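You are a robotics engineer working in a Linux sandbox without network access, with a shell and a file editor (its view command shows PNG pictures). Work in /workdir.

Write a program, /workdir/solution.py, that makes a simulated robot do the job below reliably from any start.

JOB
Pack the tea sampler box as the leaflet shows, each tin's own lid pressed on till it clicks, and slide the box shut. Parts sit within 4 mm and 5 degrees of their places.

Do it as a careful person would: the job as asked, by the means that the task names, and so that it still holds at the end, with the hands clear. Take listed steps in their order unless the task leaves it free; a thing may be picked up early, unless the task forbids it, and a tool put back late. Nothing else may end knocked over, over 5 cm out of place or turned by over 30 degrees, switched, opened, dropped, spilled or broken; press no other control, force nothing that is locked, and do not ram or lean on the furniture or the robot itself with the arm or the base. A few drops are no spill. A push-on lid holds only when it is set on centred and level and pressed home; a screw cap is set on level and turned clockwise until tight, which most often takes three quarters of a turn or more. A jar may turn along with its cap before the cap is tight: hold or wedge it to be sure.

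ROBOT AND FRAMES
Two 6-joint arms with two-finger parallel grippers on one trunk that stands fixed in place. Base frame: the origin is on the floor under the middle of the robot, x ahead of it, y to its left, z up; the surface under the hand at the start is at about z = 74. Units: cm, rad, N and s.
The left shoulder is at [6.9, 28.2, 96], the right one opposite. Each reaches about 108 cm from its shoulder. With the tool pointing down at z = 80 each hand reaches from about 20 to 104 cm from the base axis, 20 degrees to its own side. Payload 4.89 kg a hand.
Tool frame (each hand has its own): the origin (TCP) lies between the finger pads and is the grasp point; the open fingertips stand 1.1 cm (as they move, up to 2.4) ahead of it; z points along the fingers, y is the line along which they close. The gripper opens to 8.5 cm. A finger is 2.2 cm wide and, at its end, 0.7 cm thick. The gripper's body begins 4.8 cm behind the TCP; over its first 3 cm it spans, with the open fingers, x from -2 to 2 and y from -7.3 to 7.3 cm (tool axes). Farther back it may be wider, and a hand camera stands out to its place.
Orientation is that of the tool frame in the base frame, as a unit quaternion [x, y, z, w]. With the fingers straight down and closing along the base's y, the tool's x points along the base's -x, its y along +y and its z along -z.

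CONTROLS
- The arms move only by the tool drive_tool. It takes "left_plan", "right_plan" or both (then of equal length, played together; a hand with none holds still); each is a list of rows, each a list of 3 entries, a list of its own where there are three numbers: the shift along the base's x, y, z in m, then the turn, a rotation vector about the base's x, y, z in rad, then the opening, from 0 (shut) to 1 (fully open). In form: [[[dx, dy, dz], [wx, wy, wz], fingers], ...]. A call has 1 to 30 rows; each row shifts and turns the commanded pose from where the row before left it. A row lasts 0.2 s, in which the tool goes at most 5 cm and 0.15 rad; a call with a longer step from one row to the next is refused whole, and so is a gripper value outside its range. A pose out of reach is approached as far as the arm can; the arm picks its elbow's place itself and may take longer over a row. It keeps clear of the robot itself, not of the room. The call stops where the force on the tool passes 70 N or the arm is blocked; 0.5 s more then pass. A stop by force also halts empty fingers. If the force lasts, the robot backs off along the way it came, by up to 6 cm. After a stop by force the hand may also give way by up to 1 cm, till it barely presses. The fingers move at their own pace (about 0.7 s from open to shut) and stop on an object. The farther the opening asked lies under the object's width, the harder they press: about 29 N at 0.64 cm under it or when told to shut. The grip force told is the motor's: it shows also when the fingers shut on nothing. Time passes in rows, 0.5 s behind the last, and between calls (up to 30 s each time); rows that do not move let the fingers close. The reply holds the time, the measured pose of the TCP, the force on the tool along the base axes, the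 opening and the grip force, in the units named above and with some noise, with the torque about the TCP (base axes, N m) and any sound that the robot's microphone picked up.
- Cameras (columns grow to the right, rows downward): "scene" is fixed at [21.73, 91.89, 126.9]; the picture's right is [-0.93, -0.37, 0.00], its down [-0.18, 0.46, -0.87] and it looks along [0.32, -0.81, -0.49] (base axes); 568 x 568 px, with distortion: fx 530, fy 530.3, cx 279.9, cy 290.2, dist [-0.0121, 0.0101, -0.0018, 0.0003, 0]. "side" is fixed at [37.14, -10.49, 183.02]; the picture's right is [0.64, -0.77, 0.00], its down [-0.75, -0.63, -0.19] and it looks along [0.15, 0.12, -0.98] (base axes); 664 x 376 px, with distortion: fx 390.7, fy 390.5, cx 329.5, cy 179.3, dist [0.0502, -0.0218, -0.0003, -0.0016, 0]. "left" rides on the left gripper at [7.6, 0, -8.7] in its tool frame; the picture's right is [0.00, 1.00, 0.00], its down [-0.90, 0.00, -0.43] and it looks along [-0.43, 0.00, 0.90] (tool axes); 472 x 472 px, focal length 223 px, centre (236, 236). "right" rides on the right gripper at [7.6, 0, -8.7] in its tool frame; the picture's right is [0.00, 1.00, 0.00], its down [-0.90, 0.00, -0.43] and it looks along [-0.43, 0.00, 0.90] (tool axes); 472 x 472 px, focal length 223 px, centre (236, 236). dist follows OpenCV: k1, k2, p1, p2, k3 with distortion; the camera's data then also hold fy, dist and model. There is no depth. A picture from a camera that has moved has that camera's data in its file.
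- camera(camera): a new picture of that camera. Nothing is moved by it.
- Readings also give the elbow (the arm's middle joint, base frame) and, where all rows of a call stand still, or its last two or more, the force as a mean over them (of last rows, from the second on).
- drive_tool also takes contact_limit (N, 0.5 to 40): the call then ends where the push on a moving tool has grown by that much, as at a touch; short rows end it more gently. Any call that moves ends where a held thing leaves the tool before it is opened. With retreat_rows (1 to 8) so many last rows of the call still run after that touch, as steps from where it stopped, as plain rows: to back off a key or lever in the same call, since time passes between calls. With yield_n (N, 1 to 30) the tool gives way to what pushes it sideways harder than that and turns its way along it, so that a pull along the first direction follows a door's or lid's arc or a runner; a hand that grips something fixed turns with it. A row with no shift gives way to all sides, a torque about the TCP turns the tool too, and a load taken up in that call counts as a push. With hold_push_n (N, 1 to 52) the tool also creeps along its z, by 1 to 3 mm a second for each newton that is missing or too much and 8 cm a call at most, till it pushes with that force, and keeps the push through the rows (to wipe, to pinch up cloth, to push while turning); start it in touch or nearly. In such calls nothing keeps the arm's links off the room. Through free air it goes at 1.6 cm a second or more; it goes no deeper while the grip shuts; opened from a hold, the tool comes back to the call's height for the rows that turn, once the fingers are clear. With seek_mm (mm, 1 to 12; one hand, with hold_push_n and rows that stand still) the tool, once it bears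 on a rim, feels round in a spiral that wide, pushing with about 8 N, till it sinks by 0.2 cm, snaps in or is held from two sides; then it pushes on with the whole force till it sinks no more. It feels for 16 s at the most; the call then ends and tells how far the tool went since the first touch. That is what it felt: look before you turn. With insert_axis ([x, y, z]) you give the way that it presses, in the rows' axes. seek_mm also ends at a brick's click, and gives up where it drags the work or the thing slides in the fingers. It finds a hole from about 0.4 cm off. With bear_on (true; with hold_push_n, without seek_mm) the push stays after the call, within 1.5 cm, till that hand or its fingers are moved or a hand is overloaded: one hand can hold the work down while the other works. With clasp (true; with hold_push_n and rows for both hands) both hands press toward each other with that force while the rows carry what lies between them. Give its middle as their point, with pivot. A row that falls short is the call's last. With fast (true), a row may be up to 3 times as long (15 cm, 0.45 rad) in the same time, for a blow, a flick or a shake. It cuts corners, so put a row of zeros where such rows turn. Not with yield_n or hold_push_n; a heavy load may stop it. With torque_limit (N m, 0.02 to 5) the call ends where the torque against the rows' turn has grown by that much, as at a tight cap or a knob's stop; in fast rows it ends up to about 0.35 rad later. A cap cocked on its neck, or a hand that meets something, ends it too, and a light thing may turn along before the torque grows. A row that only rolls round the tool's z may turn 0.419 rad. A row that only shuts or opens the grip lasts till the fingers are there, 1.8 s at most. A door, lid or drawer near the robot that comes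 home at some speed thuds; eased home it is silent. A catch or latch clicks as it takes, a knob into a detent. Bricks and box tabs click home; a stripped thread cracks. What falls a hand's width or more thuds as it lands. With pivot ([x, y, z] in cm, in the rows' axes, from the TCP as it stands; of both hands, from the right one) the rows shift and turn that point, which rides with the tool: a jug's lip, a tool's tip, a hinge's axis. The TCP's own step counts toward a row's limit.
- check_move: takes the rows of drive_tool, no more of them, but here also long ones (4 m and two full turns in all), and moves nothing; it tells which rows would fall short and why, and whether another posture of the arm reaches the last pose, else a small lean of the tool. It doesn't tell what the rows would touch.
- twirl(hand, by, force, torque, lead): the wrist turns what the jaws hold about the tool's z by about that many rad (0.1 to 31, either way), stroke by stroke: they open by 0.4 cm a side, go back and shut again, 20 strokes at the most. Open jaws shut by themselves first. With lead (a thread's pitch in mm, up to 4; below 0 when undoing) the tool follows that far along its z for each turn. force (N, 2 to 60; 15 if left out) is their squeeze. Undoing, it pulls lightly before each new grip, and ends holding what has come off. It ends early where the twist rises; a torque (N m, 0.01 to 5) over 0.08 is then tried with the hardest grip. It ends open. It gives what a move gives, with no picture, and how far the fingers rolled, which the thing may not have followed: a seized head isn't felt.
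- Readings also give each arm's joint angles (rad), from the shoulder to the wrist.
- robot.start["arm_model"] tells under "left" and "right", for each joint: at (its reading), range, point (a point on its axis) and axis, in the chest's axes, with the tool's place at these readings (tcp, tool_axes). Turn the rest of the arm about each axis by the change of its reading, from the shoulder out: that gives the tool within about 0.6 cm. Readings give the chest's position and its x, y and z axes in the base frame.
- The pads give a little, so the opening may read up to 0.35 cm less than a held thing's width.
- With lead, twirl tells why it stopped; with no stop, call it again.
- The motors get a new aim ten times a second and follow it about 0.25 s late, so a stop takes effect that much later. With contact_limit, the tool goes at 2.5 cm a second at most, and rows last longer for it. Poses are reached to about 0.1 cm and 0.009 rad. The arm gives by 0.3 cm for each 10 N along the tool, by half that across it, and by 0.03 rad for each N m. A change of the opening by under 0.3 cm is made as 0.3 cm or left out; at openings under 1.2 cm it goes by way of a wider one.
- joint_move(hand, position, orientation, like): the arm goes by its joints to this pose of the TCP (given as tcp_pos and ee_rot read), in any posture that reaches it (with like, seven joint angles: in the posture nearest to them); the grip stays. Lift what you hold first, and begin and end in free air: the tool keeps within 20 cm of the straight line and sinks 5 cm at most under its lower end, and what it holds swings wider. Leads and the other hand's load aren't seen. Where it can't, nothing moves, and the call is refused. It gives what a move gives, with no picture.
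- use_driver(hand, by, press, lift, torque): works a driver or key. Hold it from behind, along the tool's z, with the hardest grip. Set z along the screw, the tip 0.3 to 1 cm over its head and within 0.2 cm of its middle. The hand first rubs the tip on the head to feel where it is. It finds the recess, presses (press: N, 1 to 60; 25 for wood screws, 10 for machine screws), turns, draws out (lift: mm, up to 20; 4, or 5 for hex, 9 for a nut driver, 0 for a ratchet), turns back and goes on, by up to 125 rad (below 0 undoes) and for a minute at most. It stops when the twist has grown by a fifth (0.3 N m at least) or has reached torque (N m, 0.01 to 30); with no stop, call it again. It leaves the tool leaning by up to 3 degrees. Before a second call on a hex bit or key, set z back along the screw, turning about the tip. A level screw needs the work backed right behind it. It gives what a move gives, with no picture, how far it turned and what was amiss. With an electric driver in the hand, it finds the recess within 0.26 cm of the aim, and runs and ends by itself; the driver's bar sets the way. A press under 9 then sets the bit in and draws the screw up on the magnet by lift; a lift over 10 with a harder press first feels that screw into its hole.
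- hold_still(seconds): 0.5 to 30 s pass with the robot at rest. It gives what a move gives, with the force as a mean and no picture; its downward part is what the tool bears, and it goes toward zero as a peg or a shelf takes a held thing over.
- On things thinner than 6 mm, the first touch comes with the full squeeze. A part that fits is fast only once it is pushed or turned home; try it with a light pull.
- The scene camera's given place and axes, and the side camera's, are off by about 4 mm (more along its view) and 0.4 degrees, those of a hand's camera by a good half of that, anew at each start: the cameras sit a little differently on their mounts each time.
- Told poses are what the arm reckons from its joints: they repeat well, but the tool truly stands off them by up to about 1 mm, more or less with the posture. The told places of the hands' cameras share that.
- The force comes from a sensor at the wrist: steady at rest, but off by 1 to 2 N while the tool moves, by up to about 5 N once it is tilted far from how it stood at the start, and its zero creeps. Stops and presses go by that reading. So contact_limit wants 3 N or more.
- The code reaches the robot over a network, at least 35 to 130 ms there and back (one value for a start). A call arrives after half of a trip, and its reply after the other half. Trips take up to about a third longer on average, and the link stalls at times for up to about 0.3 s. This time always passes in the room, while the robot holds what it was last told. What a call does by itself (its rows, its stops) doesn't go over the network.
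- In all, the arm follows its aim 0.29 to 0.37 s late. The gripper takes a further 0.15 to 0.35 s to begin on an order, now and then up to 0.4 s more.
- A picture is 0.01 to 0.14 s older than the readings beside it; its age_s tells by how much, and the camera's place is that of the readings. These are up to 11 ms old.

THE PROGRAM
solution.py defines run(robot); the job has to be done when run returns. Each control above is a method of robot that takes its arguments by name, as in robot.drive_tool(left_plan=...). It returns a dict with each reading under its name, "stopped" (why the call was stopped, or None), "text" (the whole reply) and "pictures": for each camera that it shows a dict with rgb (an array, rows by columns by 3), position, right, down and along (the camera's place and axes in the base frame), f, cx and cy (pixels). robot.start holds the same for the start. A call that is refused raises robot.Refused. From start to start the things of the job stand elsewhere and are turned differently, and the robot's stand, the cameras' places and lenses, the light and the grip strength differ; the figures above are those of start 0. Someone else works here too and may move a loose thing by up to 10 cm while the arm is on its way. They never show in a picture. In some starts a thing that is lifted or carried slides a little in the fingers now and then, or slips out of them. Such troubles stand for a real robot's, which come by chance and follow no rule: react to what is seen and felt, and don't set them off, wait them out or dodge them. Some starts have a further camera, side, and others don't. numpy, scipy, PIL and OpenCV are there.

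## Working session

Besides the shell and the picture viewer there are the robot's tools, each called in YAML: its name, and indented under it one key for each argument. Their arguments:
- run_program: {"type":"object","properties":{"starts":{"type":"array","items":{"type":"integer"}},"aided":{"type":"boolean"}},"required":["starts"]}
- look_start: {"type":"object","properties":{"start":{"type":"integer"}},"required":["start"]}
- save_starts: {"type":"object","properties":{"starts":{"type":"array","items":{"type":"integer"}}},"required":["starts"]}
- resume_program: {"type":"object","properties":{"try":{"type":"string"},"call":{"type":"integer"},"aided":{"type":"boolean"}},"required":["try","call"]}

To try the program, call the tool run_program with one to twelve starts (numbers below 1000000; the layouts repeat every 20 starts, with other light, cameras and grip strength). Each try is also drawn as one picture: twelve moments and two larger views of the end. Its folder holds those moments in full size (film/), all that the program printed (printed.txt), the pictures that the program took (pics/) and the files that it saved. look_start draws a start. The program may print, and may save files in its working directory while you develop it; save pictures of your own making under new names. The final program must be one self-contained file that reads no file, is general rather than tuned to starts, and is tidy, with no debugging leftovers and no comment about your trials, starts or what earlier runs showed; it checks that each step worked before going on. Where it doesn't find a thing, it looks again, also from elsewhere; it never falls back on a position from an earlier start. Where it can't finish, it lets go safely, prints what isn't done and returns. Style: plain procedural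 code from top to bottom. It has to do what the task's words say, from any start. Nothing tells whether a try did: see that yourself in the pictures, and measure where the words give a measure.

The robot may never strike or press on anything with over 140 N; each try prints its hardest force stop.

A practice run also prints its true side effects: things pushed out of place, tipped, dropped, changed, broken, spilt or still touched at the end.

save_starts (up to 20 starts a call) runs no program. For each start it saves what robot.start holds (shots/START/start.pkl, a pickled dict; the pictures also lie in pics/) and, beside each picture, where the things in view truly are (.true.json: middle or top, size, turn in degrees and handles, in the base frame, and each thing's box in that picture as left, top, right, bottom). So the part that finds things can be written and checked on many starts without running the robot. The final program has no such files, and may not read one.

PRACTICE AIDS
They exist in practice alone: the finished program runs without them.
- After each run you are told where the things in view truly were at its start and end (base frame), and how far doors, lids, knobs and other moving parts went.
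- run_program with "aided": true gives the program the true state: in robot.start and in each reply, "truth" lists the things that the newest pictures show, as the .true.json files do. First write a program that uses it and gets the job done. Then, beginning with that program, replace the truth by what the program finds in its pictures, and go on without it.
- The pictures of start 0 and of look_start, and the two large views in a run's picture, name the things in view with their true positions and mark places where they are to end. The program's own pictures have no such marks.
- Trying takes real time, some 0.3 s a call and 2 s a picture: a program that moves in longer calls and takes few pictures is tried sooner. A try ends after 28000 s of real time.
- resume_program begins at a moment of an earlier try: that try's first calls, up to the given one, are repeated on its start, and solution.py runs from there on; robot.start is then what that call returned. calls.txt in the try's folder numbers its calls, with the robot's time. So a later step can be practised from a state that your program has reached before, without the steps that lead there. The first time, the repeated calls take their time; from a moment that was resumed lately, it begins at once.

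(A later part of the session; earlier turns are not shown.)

```bash
cd /workdir; cat src/a_head.py src/b_geom.py src/c_arm.py
```

```text
"""Packs the tea sampler box in the leaflet's order: dividers, tins, their lids ("caps"), scoop, sliding lid.

Lengths are in cm, angles in degrees, poses are 4 x 4 matrices. Everything is located by matching the parts' edges
in the pictures of the hand cameras. Each part is measured again in the fingers and checked once it is in the box.
"""
from functools import cache
from itertools import cycle, product
from operator import itemgetter
from types import SimpleNamespace

import cv2
import numpy as np
from scipy.ndimage import gaussian_filter, maximum_filter
from scipy.optimize import linear_sum_assignment
from scipy.spatial import ConvexHull
from scipy.spatial.transform import Rotation

HANDS = ("left", "right")
SIDE, OTHER = {"left": 1, "right": -1}, {"left": "right", "right": "left"}
SHOULDER, ARM_OFFSET, ARM_LENGTH, WRIST_OFFSET, WRIST_LENGTH = (6.0, 42.0, 96.0), 13.4, 81.7, 10.0, 24.2
LEAST_SPAN, LEAST_RADIUS, FULL_OPENING = 16.0, 21.0, 8.53
MOUNT_SPREAD = [0.3, 0.3, 0.4, 0.004, 0.004, 0.004]
WORK_AREA = (24, 100, -54, 64)

# The box's frame lies on the table under its middle; x points to the end where the lid slides in.
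FLOOR, LEDGE, RIM, BOX_END = 0.6, 5.2, 6.2, 11.7
LONG_SEAT, SHORT_SEATS, SCOOP_SEAT, LID_SEAT = -1.7, (-5.3, 0.5, 6.3), 9.2, 0.2
CELLS = {"rooibos": (-8.2, 2.9), "blue pea": (-8.2, -2.9), "mint": (-2.4, 2.9), "fennel": (-2.4, -2.9),
         "hibiscus": (3.4, 2.9), "cacao": (3.4, -2.9)}
DIVIDER_HEIGHT, LONG_HALF, SHORT_HALF, LID_HALF = 3.6, 9.15, 5.55, 11.5
TIN_HEIGHT, CAP_HEIGHT, CAP_SEAT = 3.9, 1.2, 3.63
CLEAR_HEIGHT = RIM + 1.4

# How far a packed part may be from its seat (a third more if it can't be bettered): sideways, in height, tilt and yaw.
TOLERANCES = {"long": (0.3, 0.3, 4, 3), "short": (0.3, 0.3, 4, 3), "tin": (0.65, 0.3, 4, 180),
              "cap": (0.4, 0.65, 12, 180), "scoop": (0.3, 0.3, 5, 3.5), "lid": (0.25, 0.3, 3, 3)}

# How much the fingers open to let go of a part in the box, and the room they want round them, if need be less and less.
RELEASES = {"long": 1.2, "short": 1.2, "tin": 0.45, "cap": 0.36, "scoop": 0.52, "lid": 0.45}
CLEARANCES = (0.02, -0.15, -0.35)

# Colours as log(red / green) and log(blue / green), with the table as grey. A tin is known by its tea.
COLOURS = {"rooibos tin": (0.48, -0.21), "blue pea tin": (-0.03, 0.12), "mint tin": (-0.09, -0.34),
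           "fennel tin": (0.03, -0.34), "hibiscus tin": (0.42, 0.13), "cacao tin": (0.21, -0.09),
           "rooibos cap": (0.55, -0.92), "blue pea cap": (-0.5, 0.54), "mint cap": (-0.48, -0.4),
           "fennel cap": (0.14, -1.27), "hibiscus cap": (0.95, -0.05), "cacao cap": (0.33, -0.24)}
LIGHT_WOOD, DARK_WOOD = (0.24, -0.35), (0.22, -0.13)
DIVIDERS = ("long divider", "first short divider", "second short divider", "third short divider")
ORDER = (*DIVIDERS, *COLOURS, "scoop", "sliding lid")


class Trouble(Exception):
    """A step that did not work."""


# ---------------------------------------------------------------- geometry

def frame(x=0.0, y=0.0, z=0.0, yaw=0.0, pitch=0.0, roll=0.0):
    pose = np.eye(4)
    pose[:3, :3] = Rotation.from_euler("ZYX", [yaw, pitch, roll], degrees=True).as_matrix()
    pose[:3, 3] = x, y, z
    return pose


def nudge(step):
    """The pose for a shift and a rotation vector (rad)."""
    pose = np.eye(4)
    pose[:3, :3] = cv2.Rodrigues(np.asarray(step[3:6], float))[0]
    pose[:3, 3] = step[:3]
    return pose


def inverse(pose):
    return np.linalg.inv(pose)


def apply(pose, points):
    return np.asarray(points, float) @ pose[:3, :3].T + pose[:3, 3]


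def raised(pose, height):
    return frame(z=height) @ pose


def wrap(angle):
    return (angle + 180.0) % 360.0 - 180.0


def yaw_of(pose):
    return np.degrees(np.arctan2(pose[1, 0], pose[0, 0]))


def tilt_of(pose):
    return np.degrees(np.arccos(np.clip(pose[2, 2], -1, 1)))


def unit(vectors):
    return vectors / (np.linalg.norm(vectors, axis=-1, keepdims=True) + 1e-9)


def twist(a, b):
    """The shift and the rotation vector from pose a to pose b, along a's axes."""
    step = inverse(a) @ b
    return np.r_[step[:3, 3], Rotation.from_matrix(step[:3, :3]).as_rotvec()]


def apart(a, b):
    return np.linalg.norm(a[:2, 3] - b[:2, 3])


DOWN = frame(pitch=180.0)


def tool_at(x, y, z, yaw=0.0):
    """The tool pointing down; its camera looks towards yaw."""
    return frame(x, y, z, yaw) @ DOWN


def heading(tool):
    """The tool's yaw, as it would be if it were swung straight back to point down."""
    _, _, z, w = Rotation.from_matrix((tool @ DOWN)[:3, :3]).as_quat()
    return wrap(2 * np.degrees(np.arctan2(z, w)))


def backed(tool, distance):
    return tool @ frame(z=-distance)


def tip_length(width):
    """How far the fingertips stand ahead of the TCP at this opening."""
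    return float(np.interp(width, [0.0, 1.5, 3.0, 4.85, 6.5, FULL_OPENING], [2.40, 2.43, 2.36, 2.14, 1.77, 1.1]))


# ---------------------------------------------------------------- shapes: edges to look for, blocks that they fill

ANY_STEP, DARK_ON_LEFT, THIN_LINE = 0, 1, 2


def line(a, b, count):
    """Edges are rows of a point, a direction and how the edge looks."""
    a, b = np.array(a, float), np.array(b, float)
    points = a + np.outer((np.arange(count) + 0.5) / count, b - a)
    return np.hstack([points, np.tile([*unit(b - a), ANY_STEP], (count, 1))])


def circle(radius, z, count, x=0.0, y=0.0, look=ANY_STEP):
    cos, sin = np.cos(np.arange(count) * 2 * np.pi / count), np.sin(np.arange(count) * 2 * np.pi / count)
    return np.stack(np.broadcast_arrays(x + radius * cos, y + radius * sin, z, -sin, cos, 0.0, look), 1)


def mirrored(*edges):
    """The edges and their mirror images in y."""
    edges = np.vstack(edges)
    return np.vstack([edges, edges * [1, -1, 1, 1, -1, 1, 1]])


def rectangle(x0, x1, half, z, cut=0.2):
    side = [(x0, half - cut), (x0 + cut, half), (x1 - cut, half), (x1, half - cut)]
    corners = side + [(x, -y) for x, y in side[::-1]]
    return np.vstack([line((*a, z), (*b, z), max(1, int(2 * np.hypot(b[0] - a[0], b[1] - a[1]))))
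                      for a, b in zip(corners, corners[1:] + corners[:1])])


def hollow(edges):
    """The same outline as the rim of a hollow, run the other way round."""
    return edges * [1, 1, 1, -1, -1, -1, 0] + [0, 0, 0, 0, 0, 0, DARK_ON_LEFT]


def shape(edges, blocks, outline=False):
    """Blocks are rows of x0, x1, y0, y1, z0, z1. With outline, only steps against what lies behind the thing count."""
    return SimpleNamespace(edges=np.vstack(edges), blocks=np.array(blocks, float), outline=outline)


def corners_of(thing):
    return thing.blocks[:, list(product((0, 1), (2, 3), (4, 5)))].reshape(-1, 3)


def boxed(thing):
    """The same shape with one block around all of it."""
    return shape([thing.edges], [np.c_[corners_of(thing).min(0), corners_of(thing).max(0)].ravel()])


def box_shape(spots):
    edges = [mirrored(line((-11.5, 6.38, RIM), (11.5, 6.38, RIM), 44), line((-11.1, 5.6, RIM), (10.7, 5.6, RIM), 30),
                      line((11.68, 6.38, 0.5), (11.68, 6.38, 6), 8), line((-11.68, 6.38, 0.5), (-11.68, 6.38, 6), 8),
                      line((11.68, 6.1, RIM), (11.68, 6.3, RIM), 6)),
             line((-11.68, -6.2, RIM), (-11.68, 6.2, RIM), 30), line((-11.3, -5.4, RIM), (-11.3, 5.4, RIM), 12),
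             line((11.68, -5.8, 5.18), (11.68, 5.8, 5.18), 30), line((10.9, -5.4, 5.18), (10.9, 5.4, 5.18), 18)]
    edges += [circle(2.1, 0.67, 28, *CELLS[name]) for name in spots]
    blocks = [(-11.7, 11.7, 5.6, 6.4, 0, RIM), (-11.7, 11.7, -6.4, -5.6, 0, RIM),
              (10.9, 11.7, -6.4, 6.4, 0, LEDGE), (-11.7, -10.9, -6.4, 6.4, 0, LEDGE),
              (-11.7, -11.3, -6.4, 6.4, 0, RIM), (-11.7, 11.7, -6.4, 6.4, 0, FLOOR)]
    return shape(edges, blocks)


def divider_shape(half, slots=()):
    """A standing divider as seen from above. The frame lies at the middle of the lower edge."""
    top = DIVIDER_HEIGHT
    ends = [-half] + [slot + side for slot in slots for side in (-0.25, 0.25)] + [half]
    edges = [line((x, -0.13, top), (x, 0.13, top), 4) for x in ends]
    edges += [line((x, -0.13, 0), (x, 0.13, 0), 2) for x in (-half, half)]
    edges += [mirrored(line((a + 0.1, 0.2, top), (b - 0.1, 0.2, top), int(2 * (b - a))))
              for a, b in zip(ends[::2], ends[1::2])]
    edges += [mirrored(line((x, 0.2, 0.3), (x, 0.2, top - 0.3), 5)) for x in (-half, half)]
    return shape(edges, [(-half, half, -0.2, 0.2, 0, top)])


def board_shape(half, slots, open_side):
    """A divider as seen from any side; its slots open at the height open_side."""
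    top = DIVIDER_HEIGHT
    edges = [line((-half, 0.2, z), (half, 0.2, z), int(3 * half)) for z in (0, top)]
    edges += [line((x, 0.2, 0.2), (x, 0.2, top - 0.2), 8) for x in (-half, half)]
    edges += [line((slot + side, 0.2, top / 2), (slot + side, 0.2, open_side), 6)
              for slot in slots for side in (-0.25, 0.25)]
    return shape([mirrored(*edges)], [(-half, half, -0.2, 0.2, 0, top)])


def rack_place(name):
    """Where a divider stands in the rack, whose frame lies on the table under the long one."""
    return frame(0, -4.0 * DIVIDERS.index(name), FLOOR)


def rack_shape(names):
    """The rack with the named dividers in it."""
    edges = [rectangle(-5.0, 5.0, 7.75, FLOOR)[::2] - [0, 6, 0, 0, 0, 0, 0]]
    edges += [line((x, -13.7, 1.75), (x, 1.7, 1.75), 12) for x in (-4.5, -3.0, 3.0, 4.5)]
    blocks = [(-5, 5, -13.75, 1.75, 0, FLOOR), (3, 4.5, -13.75, 1.75, 0, 1.75), (-4.5, -3, -13.75, 1.75, 0, 1.75)]
    for name in names:
        divider, shift = LONG if name == DIVIDERS[0] else SHORT, rack_place(name)[:3, 3]
        edges.append(divider.edges + [*shift, 0, 0, 0, 0])
        blocks.append(divider.blocks[0] + shift.repeat(2))
    return shape(edges, blocks)


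def round_blocks(radius, low, high):
    return [(-x, x, -y, y, low, high) for x, y in circle(radius, 0, 32)[1:8, :2]]


def marks(radius, z, painted):
    """A ring of points that are painted (1) or not (-1)."""
    return np.c_[circle(radius, z, 12)[:, :3], np.full(12, painted)]


def patch(xs, ys, zs):
    """A grid of points that show the part's colour."""
    return np.array(list(product(xs, ys, zs, [1])), float)


def gripper_blocks(width):
    """What the gripper hides from its own camera."""
    inner, outer, tip = width / 2 - 0.25, width / 2 + 1.5, tip_length(width)
    return np.array([(-1.25, 1.25, inner, outer, -4, tip + 0.1), (-1.25, 1.25, -outer, -inner, -4, tip + 0.1),
                     (-2.0, 2.0, inner - 1, 8, -9, tip - 3.6), (-2.0, 2.0, -8, 1 - inner, -9, tip - 3.6),
                     (-4.0, 2.6, -8, 8, -9, -4.6)])


@cache
def hand_shape(width):
    """Points along the outside of the fingers, the gripper's body, its camera and the wrist, and their blocks."""
    y, tip = width / 2, tip_length(width)
    finger = [(1.1, y, tip), (1.1, y + 0.65, tip), (1.1, y + 0.65, tip - 3.7), (1.1, y, tip - 3.7), (1.1, y, tip)]
    back = [(0.73, y + 1.3, tip - 0.65), (0.73, y + 1.3, tip - 3), (1.8, y + 2.2, tip - 4.4), (2.0, 7.3, -4.8),
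            (2.0, 7.3, -7.8), (4.0, 4.0, -14.0), (6.0, 6.0, -24.0)]
    ways = [*zip(finger, finger[1:]), *zip(back, back[1:]), ((11.0, 3, -9.0), (7.0, 3, -6.5))]
    ways += [((x, y, z), (0, y, z)) for x, y, z in (finger[0], finger[1], back[0], (2.0, 2.0, -4.8), (11.0, 0, -9.0))]
    edges = mirrored(*[line(a, b, 6) for a, b in ways], *[line(a, np.add(a, 1e-3), 1) for a, _ in ways])
    edges = np.vstack([edges, (edges * [-1, 1, 1, -1, 1, 1, 1])[edges[:, 0] < 6.5]])
    blocks = [(-1.1, 1.1, y, y + 1.3, -4.8, tip), (-1.8, 1.8, 0, y + 2.4, -4.8, tip - 3.7), (-2, 2, 0, 7.3, -7.8, -4.8),
              (-4.5, 4.5, 0, 4.5, -24, -7.8), (2, 11, 0, 3, -12, -6.5)]
    return shape([edges], blocks + [(x0, x1, -y1, -y0, z0, z1) for x0, x1, y0, y1, z0, z1 in blocks])


LONG_SLOTS = [seat - LONG_SEAT for seat in SHORT_SEATS]
EMPTY_BOX, FILLED_BOX = box_shape([name for name in CELLS if name != "cacao"]), box_shape([])
LONG, SHORT = divider_shape(LONG_HALF, LONG_SLOTS), divider_shape(SHORT_HALF)
LONG_BOARD, SHORT_BOARD = board_shape(LONG_HALF, LONG_SLOTS, DIVIDER_HEIGHT), board_shape(SHORT_HALF, [0], 0)
RACK = rack_shape([])
TIN = shape([circle(1.93, TIN_HEIGHT, 40, look=DARK_ON_LEFT)],
            round_blocks(2.3, 0, 3.05) + round_blocks(2.1, 3.0, 3.85))
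WHOLE_TIN = shape([TIN.edges] + [circle(2.3, z, 28) for z in (0.1, 0.8, 2.1, 3.05)] + [circle(2.12, 3.85, 28)],
                  TIN.blocks)
CAP = shape([circle(2.42, 1.12, 40), circle(2.42, 0, 40), circle(2.0, CAP_HEIGHT, 40, look=THIN_LINE)],
            round_blocks(2.42, 0, 1.12), outline=True)
WHOLE_CAP = shape([CAP.edges, circle(2.2, 0, 40)], CAP.blocks)
PAINT = {"tin": np.vstack([marks(1.5, 0, 1), marks(2.3, 0.45, 1), marks(2.3, 1.45, -1), marks(2.3, 2.6, 1),
                           marks(2.15, 3.5, -1), marks(1.1, 3.85, 1)]),
         "cap": np.vstack([marks(1.6, 0, 1), marks(1.6, CAP_HEIGHT, 1), marks(2.42, 0.6, 1)]),
         "long": patch(np.linspace(-8.2, 8.2, 9), (-0.2, 0.2), (0.9, 2.7)),
         "short": patch(np.linspace(-4.7, 4.7, 8), (-0.2, 0.2), (0.9, 2.7)),
         "scoop": np.vstack([patch((-4, -2.4, -0.8), (-0.68, 0.68), [0.9]), patch((-4, -2.4, -0.8), [0], (0.05, 1.5)),
                             patch((1.2, 2.5, 3.9), (-1.3, 1.3), [1.0]), patch((1.2, 2.5, 3.9), [0], (0.0, 1.8))]),
         "lid": np.vstack([patch((7, 9), (-4, 0, 4), (0, 0.4)), patch((-9, -3, 3), (-5.45, 5.45), (0, 0.4))])}
SCOOP = shape([rectangle(0.3, 4.8, 1.3, 1.8, 0.6), rectangle(0.7, 4.55, 1.0, 1.8, 0.4),
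               mirrored(line((-4.6, 0.68, 1.35), (0.1, 0.68, 1.35), 10), line((-4.6, 0.68, 0.4), (0.1, 0.68, 0.4), 10)),
               line((-4.75, -0.5, 1.35), (-4.75, 0.5, 1.35), 3), line((-4.75, -0.5, 0.4), (-4.75, 0.5, 0.4), 3)],
              [(-4.75, 0.3, -0.68, 0.68, 0.4, 1.35), (-4.6, 0.3, -0.3, 0.3, 0, 1.6), (0.6, 4.5, 1.0, 1.3, 0, 1.8),
               (0.6, 4.5, -1.3, -1.0, 0, 1.8), (0.6, 4.5, -1.3, 1.3, 0, 0.35)])
WHOLE_SCOOP = shape([rectangle(0.3, 4.8, 1.28, z, 0.6) for z in (0.38, 1.76)] + [rectangle(0.7, 4.4, 0.8, 0.05, 0.3)]
                    + [hollow(rectangle(0.7, 4.55, 1.0, 1.8, 0.4))]
                    + [rectangle(-4.75, 0.3, y, z) for y, z in ((0.4, 0.05), (0.68, 0.32), (0.68, 1.3), (0.4, 1.56))],
                    [(-4.75, 0.3, -0.68, 0.68, 0.32, 1.3), (-4.75, 0.7, -0.4, 0.4, 0.05, 1.56),
                     (0.6, 4.5, -1.28, 1.28, 0.38, 1.76), (0.3, 4.8, -0.7, 0.7, 0.38, 1.76),
                     (0.7, 4.4, -0.8, 0.8, 0.05, 0.5)], outline=True)
SLIDER = shape([rectangle(-11.5, 11.5, 5.9, z) for z in (0.0, 0.4)]
               + [rectangle(-10.4, 6.0, 5.0, z) for z in (0.0, 0.4)] + [rectangle(10.2, 11.5, 5.3, 1.75)],
               [(-11.5, 11.5, 5.0, 5.9, 0, 0.4), (-11.5, 11.5, -5.9, -5.0, 0, 0.4), (-11.5, -10.4, -5.9, 5.9, 0, 0.4),
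                (6.0, 11.5, -5.9, 5.9, 0, 0.4), (10.2, 11.5, -5.3, 5.3, 0, 1.75)], outline=True)
SHUT_SLIDER = shape([line((x, -4.8, z), (x, 4.8, z), 20)
                     for x, z in ((-10.4, 0.4), (6.0, 0.4), (10.15, 1.7), (11.45, 1.7))]
< truncated lines 310-336 >
    if is_long:
        return part_of("long", LONG, LONG_BOARD, (0, 0, 1.8), [tool_at(0, 0, z, yaw) for yaw in (0, 180)], 0.4,
                       [frame(LONG_SEAT, 0, FLOOR)], [0], pinches)
    seats = [frame(SHORT_SEATS[DIVIDERS.index(name) - 1], 0, FLOOR, yaw) for yaw in (90, -90)]
    return part_of("short", SHORT, SHORT_BOARD, (0, 0, 1.8), [tool_at(-1.7, 0, z)], 0.4, seats, [0, 180], pinches)


def round_part(name):
    """Fingers reach into a corner cell only slantwise and set off towards the middle of the box."""
    (x, y), kind, spins = CELLS[name[:-4]], name[-3:], range(0, 360, 15)
    top, depths, width, z = {"tin": (TIN_HEIGHT, (0.85, 0.24), 4.35, FLOOR),
                             "cap": (CAP_HEIGHT, (0.72, 0.45), 4.85, CAP_SEAT)}[kind]
    shift, yaws, seats = 0.0, [0], [frame(x, y, z, yaw) for yaw in (90, -90)]
    if x < SHORT_SEATS[0]:
        shift, yaws, seats = 0.75, [0, 180], [frame(x, y, z, -47 * np.sign(y))]
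    holds = [tool_at(shift, 0, top - depth + tip_length(width), yaw) for depth in depths for yaw in yaws]
    across = circle(1, 0, 24)[:12, :3]
    if kind == "tin":
        pinches = [((0, 0, height), way, 4.6) for way in across for height in (0.1, 0.6, 1.5, 2.5)]
        pinches += [((1.7 * a, 1.7 * b, TIN_HEIGHT / 2), (0, 0, 1), TIN_HEIGHT) for a, b, _ in circle(1, 0, 12)[:, :3]]
        return part_of(kind, TIN, WHOLE_TIN, (0, 0, 1.55), holds, width, seats, spins, pinches)
    pinches = [((0, 0, 0.6), way, width) for way in across]
    pinches += [((1.9 * a, 1.9 * b, 0.6), (0, 0, 1), CAP_HEIGHT) for a, b, _ in circle(1, 0, 12)[:, :3]]
    return part_of(kind, CAP, WHOLE_CAP, (0, 0, 0.6), holds, width, seats, spins, pinches)


PARTS = {name: divider_part(name) for name in DIVIDERS} | {name: round_part(name) for name in COLOURS}
PARTS["scoop"] = part_of("scoop", SCOOP, WHOLE_SCOOP, (0, 0, 0.9),
                         [tool_at(2.55, -1.15, 1.0 + tip_length(0.3), yaw) for yaw in (0, 180)], 0.35,
                         [frame(SCOOP_SEAT, 0, FLOOR, -90)], [0],
                         [((x, 0, 0.8), way, 1.55) for x in (-3.8, -2.4, -1.2) for way in ((0, 1, 0), (0, 0, 1))]
                         + [((2.55, 0, 0.9), (0, 1, 0), 2.6), ((2.55, 0, 0.9), (0, 0, 1), 1.8)])
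PARTS["sliding lid"] = part_of("lid", SLIDER, SLIDER, (0, 0, 0.2),
                               [tool_at(10.85, 0, 0.55 + tip_length(1.3), yaw) for yaw in (90, -90)], 1.35,
                               [frame(LID_SEAT, 0, LEDGE)], [0],
                               [((10.85, y, 1.2), (1, 0, 0), 1.35) for y in (-4, 0, 4)]
                               + [((x, y, 0.2), (0, 0, 1), 0.4) for x in (-10.9, 0, 8) for y in (-5.3, 5.3)])


# ---------------------------------------------------------------- moving

def tool_pose(job, hand):
    pose = frame(*job.now[hand + "_tcp_pos"])
    pose[:3, :3] = Rotation.from_quat(job.now[hand + "_ee_rot"]).as_matrix()
    return pose


def opening(job, hand):
    return job.now[hand + "_gripper_width"]


def posture(hand, tool):
    """The angle of the arm's last joint, which turns 175 degrees either way, and the arm's leeway: it must not reach
    too far or too near, nor point the tool along the elbow's axis, where the wrist locks."""
    wrist = backed(tool, WRIST_LENGTH)[:3, 3] - np.multiply(SHOULDER, (1, SIDE[hand], 1))
    azimuth = np.arctan2(wrist[1], wrist[0]) + SIDE[hand] * np.arcsin(min(1.0, ARM_OFFSET / np.hypot(*wrist[:2])))
    normal = np.array([-np.sin(azimuth), np.cos(azimuth), 0])
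    ahead, bend = unit(np.cross(tool[:3, 2], normal)), np.linalg.norm(np.cross(tool[:3, 2], normal))
    span = np.linalg.norm(np.cross(wrist - WRIST_OFFSET * ahead, normal))
    other = wrist[:2] + (0, SIDE[hand] * (2 * SHOULDER[1] - 6))
    near = min(span - LEAST_SPAN, np.hypot(*wrist[:2]) - LEAST_RADIUS, np.hypot(*other) - LEAST_RADIUS - 7)
    angle = np.degrees(np.arctan2(-ahead @ tool[:3, 1], -ahead @ tool[:3, 0]))
    return angle, min(ARM_LENGTH - span, 4 * near, 40 * (bend - 0.38))


def wrist_angle(hand, tool):
    return posture(hand, tool)[0]


def within_reach(hand, tool):
    angle, spare = posture(hand, tool)
    return abs(angle) < 171.5 and spare > 1.5


def way(hand, a, b, shares):
    """Poses on the straight way from a to b, turning the way round that the wrist can."""
    yaw, turn = heading(a), wrap(heading(b) - heading(a))
    turn += 360.0 * round((wrist_angle(hand, b) - wrist_angle(hand, a) - turn) / 360.0)
    first, last = (np.r_[pose[:3, 3], difference(tool_at(0, 0, 0, heading(pose)), pose)[1]] for pose in (a, b))
    return [nudge(first + share * (last - first)) @ tool_at(0, 0, 0, yaw + share * turn) for share in shares]


def difference(a, b):
    """The shift (cm) and the turn (rad) from pose a to pose b, along the base's axes."""
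    return b[:3, 3] - a[:3, 3], Rotation.from_matrix(b[:3, :3] @ a[:3, :3].T).as_rotvec()


def stretch(hand, a, b, step):
    """Poses, one a row, from a to b; long ways begin and end slowly."""
    poses = way(hand, a, b, np.linspace(0, 1, 9))
    turn = 8 * max(np.linalg.norm(turn) for _, turn in map(difference, poses, poses[1:]))
    count = max(1, int(np.ceil(max(np.linalg.norm(b[:3, 3] - a[:3, 3]) / step, turn / 0.14))))
    speeds = [0.5] + [1.0] * (count - 1) + [0.5] if count > 2 and step > 1 else [1.0] * count
    return way(hand, a, b, np.cumsum(speeds) / sum(speeds))


def route(job, hand, goals, step):
    poses = [job.aim[hand]]
    for goal in goals:
        if not np.allclose(goal, poses[-1]):
            poses += stretch(hand, poses[-1], goal, step)
    return poses[1:] or poses


def rows_along(job, hand, chain):
    return {hand + "_plan": [[(shift / 100).tolist(), turn.tolist(), job.fingers[hand] / FULL_OPENING]
                             for shift, turn in map(difference, chain, chain[1:])]}


def can_come_in(job, hand, tool):
    """Asks the robot whether the hand can come to this pose along its fingers."""
    chain = way(hand, job.aim[hand], backed(tool, 11.0), np.linspace(0, 1, 12)) + [tool]
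    return "every row is in reach" in job.robot.check_move(**rows_along(job, hand, chain))["text"]


def play(job, hand, poses, **options):
    """Drives a hand through the poses. Returns why it stopped, or None."""
    for first in range(0, len(poses), 30):
        chain = [job.aim[hand]] + poses[first:first + 30]
        job.now = job.robot.drive_tool(**rows_along(job, hand, chain), **options)
        stopped = job.now["stopped"]
        job.clicked |= "snap" in str(job.now.get("heard"))
        job.aim[hand] = halted_aim(chain, tool_pose(job, hand)) if stopped else chain[-1]
        grip = job.grips[hand]
        if grip and ("left the tool" in str(stopped) or opening(job, hand) < max(grip.width - 0.5, 0.4 * grip.width)):
            job.aim[hand] = tool_pose(job, hand)
            job.grips[hand], job.loose[grip.name] = None, job.aim[hand] @ grip.pose
            raise Trouble(f"the {grip.name} slipped out of the fingers")
        if "left the tool" in str(stopped):
            ahead = first + int(np.argmin([np.linalg.norm(twist(job.aim[hand], pose)) for pose in chain[1:]]))
            return play(job, hand, route(job, hand, [poses[ahead]], 1.5) + poses[ahead + 1:], **options)
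        if stopped:
            return stopped
    return None


def halted_aim(poses, reached):
    """Where on its rows the commanded pose was left by a stop."""
    fine = [a @ nudge(share * twist(a, b)) for a, b in zip(poses, poses[1:]) for share in np.linspace(0, 1, 21)]
    gaps = [np.linalg.norm(np.concatenate(difference(pose, reached)) * [1, 1, 1, 5, 5, 5]) for pose in fine]
    return fine[int(np.argmin(gaps))] if min(gaps) < 0.3 else reached


def move(job, hand, *goals, step=4.0):
    """Through free air; the hand has to arrive."""
    for _ in range(3):
        stopped = play(job, hand, route(job, hand, goals, step))
        if stopped:
            raise Trouble(f"the {hand} hand was stopped: {stopped}")
        shift, turn = difference(tool_pose(job, hand), goals[-1])
        if np.linalg.norm(shift) < 0.3 and np.linalg.norm(turn) < 0.02:
            return
        rest(job, hand)
        job.aim[hand], goals = tool_pose(job, hand), goals[-1:]
    raise Trouble(f"the {hand} hand cannot reach its goal")


def rest(job, hand):
    play(job, hand, [job.aim[hand]])


def settle(job, hand, goal, within=0.04):
    """Ends a move in free air by taking out what the joints' dead band leaves."""
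    move(job, hand, goal, step=2.0)
    for _ in range(4):
        shift = goal[:3, 3] - tool_pose(job, hand)[:3, 3]
        if np.linalg.norm(shift[:2]) < within:
            break
        play(job, hand, [frame(*(0.6 * shift)) @ job.aim[hand]])
        job.aim[hand] = frame(*(-0.3 * shift)) @ job.aim[hand]


def feel(job, hand, *goals, limit=4.0, step=0.4):
    """Moves gently until it touches something. Returns how far it then is from the last goal, else zero."""
    if play(job, hand, route(job, hand, goals, step), contact_limit=limit):
        return float(np.linalg.norm(tool_pose(job, hand)[:3, 3] - goals[-1][:3, 3]))
    return 0.0


def set_fingers(job, hand, width):
    job.fingers[hand] = float(np.clip(width, 0.0, FULL_OPENING))
    play(job, hand, [job.aim[hand]] * 3)
    return opening(job, hand)


def let_go(job, hand, more=0.5):
    """Opens the fingers a little and draws back along them."""
    grip, job.grips[hand] = job.grips[hand], None
    if grip:
        job.loose[grip.name] = tool_pose(job, hand) @ grip.pose
    set_fingers(job, hand, opening(job, hand) + more)
    play(job, hand, route(job, hand, [backed(job.aim[hand], 5.0)], 1.5))


def things(job, but=None):
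    """The poses and shapes of all that is known to be on the table."""
    found = [(job.box, FILLED_BOX), (job.rack, RACK), (job.leaflet, LEAFLET_ROOM)]
    found += [(pose, PARTS[name].seen) for name, pose in job.loose.items() if name != but]
    found += [(job.box @ pose, PARTS[name].seen) for name, pose in job.packed.items() if name != but]
    return [(pose, thing) for pose, thing in found if pose is not None]


def gaps(points, others, enough=3.0):
    """Each point's distance, up to enough, from the things; below zero inside one."""
    least = np.full(len(points), enough)
    for pose, thing in others:
        low, high = thing.blocks[:, 0::2], thing.blocks[:, 1::2]
        local = (points - pose[:3, 3]) @ pose[:3, :3]
        near = ((local > low.min(0) - enough) & (local < high.max(0) + enough)).all(1)
        outside = np.maximum(low - local[near, None], local[near, None] - high)
        distances = np.linalg.norm(np.maximum(outside, 0), axis=2) + np.minimum(outside.max(2), 0)
        least[near] = np.minimum(least[near], distances.min(1))
    return least


def gap(points, others, enough=3.0):
    return gaps(points, others, enough).min()


def leaflet_gap(job, points):
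    return gap(points, [] if job.leaflet is None else [(job.leaflet, LEAFLET_ROOM)])


def inland(job, points):
    """How far points lie within the outline of all that stood on the table at first, where there is surely table."""
    return -(points[:, :2] @ job.ground[:, :2].T + job.ground[:, 2]).max(1)


def bulk(job, hand):
    """Points of the hand and of what it holds, in the tool's frame."""
    grip, points = job.grips[hand], hand_shape(job.fingers[hand]).edges[::3, :3]
    return np.vstack([points, apply(grip.pose, corners_of(PARTS[grip.name].seen))]) if grip else points


def detour(job, grip, start, end):
    """A corner for the way from start to end that keeps the carried part from passing over the box and other parts."""
    offset = apply(grip.pose, PARTS[grip.name].middle)
    first, last = apply(start, offset), apply(end, offset)
    others = np.array([pose[:2, 3] for pose in job.loose.values() if pose is not None] + [(0, 0)])

    def cost(corner):
        points = np.vstack([np.linspace(first, corner, 20), np.linspace(corner, last, 20)])
        over_parts = np.linalg.norm(points[:, None, :2] - others, axis=2).min(1) < 5.0
        over_walls = (np.abs(apply(inverse(job.box), points)[:, :2]) < (14.0, 8.7)).all(1)
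        weights = 1 + 3 * over_parts + 6 * over_walls + 3 * np.maximum(0.0, 6.0 - inland(job, points))
        blocked = leaflet_gap(job, points - (0, 0, 3)) < 3.0
        return weights[1:] @ np.linalg.norm(np.diff(points, axis=0), axis=1) + 1000 * blocked

    corners = [(first + last) / 2] + [last + point for radius in (7, 11, 16) for point in circle(radius, 0, 24)[:, :3]]
    corner = min(corners, key=cost)
    before, after = np.linalg.norm(corner - first), np.linalg.norm(last - corner)
    pose = way(grip.hand, start, end, [before / (before + after + 1e-6)])[0]
    return frame(*(corner - apply(pose, offset))[:2]) @ pose


def untangle(job, hand):
    """If the wrist has flipped over, takes the arm back to the posture in which it began."""
    if job.now[hand + "_joint angles"][5] < 0.2:
        job.now = job.robot.joint_move(hand=hand, position=[45.0, SIDE[hand] * 35.0, job.table[hand] + 35.0],
                                       orientation=[0.0, 1.0, 0.0, 0.0], like=job.robot.start[hand + "_joint angles"])
        job.aim[hand] = tool_pose(job, hand)


def travel(job, hand, goal):
    """Up, across above the things on the table and clear of the leaflet, and down."""
    untangle(job, hand)
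    points, grip = bulk(job, hand), job.grips[hand]
    for height in job.table[hand] + (CLEAR_HEIGHT if grip else CLEAR_HEIGHT + 3) + np.arange(0, 24, 3):
        start, end = (raised(pose, max(0.0, height - apply(pose, points)[:, 2].min()))
                      for pose in (job.aim[hand], goal))
        goals = [start, detour(job, grip, start, end), end] if grip else [start, end]
        swept = np.vstack([apply(pose, points)
                           for a, b in zip(goals, goals[1:]) for pose in way(hand, a, b, np.linspace(0, 1, 9))])
        sag = max(0.0, height - 0.3 - swept[:, 2].min())
        if leaflet_gap(job, swept + (0, 0, sag)) > 1.3:
            break
    move(job, hand, *[raised(pose, sag) for pose in goals], goal, step=3.0 if grip else 4.5)


def park(job, hand, busy=np.eye(4)):
    """Takes a hand out of the way; further ahead if the other one will be busy near its usual place."""
    usual, further = (tool_at(x, SIDE[hand] * y, job.table[hand] + 32.0) for x, y in ((36, 48), (70, 54)))
    goal = usual if apart(usual, busy) > 30 else further
    if apart(job.aim[hand], goal) > 1:
        travel(job, hand, goal)


def take_on(job, hand, place):
    """Gives the work at a place to this hand."""
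    park(job, OTHER[hand], place)
    job.worker = hand
    return hand


def hand_cost(job, hand, place):
    """Favours the hand on that side of the table and the one that is at work already."""
    return max(0.0, -SIDE[hand] * place[1, 3] - 6) / 12 + 0.4 * (hand != job.worker)


def hand_for(job, place):
    return take_on(job, "left" if place[1, 3] > 0 else "right", place)
```

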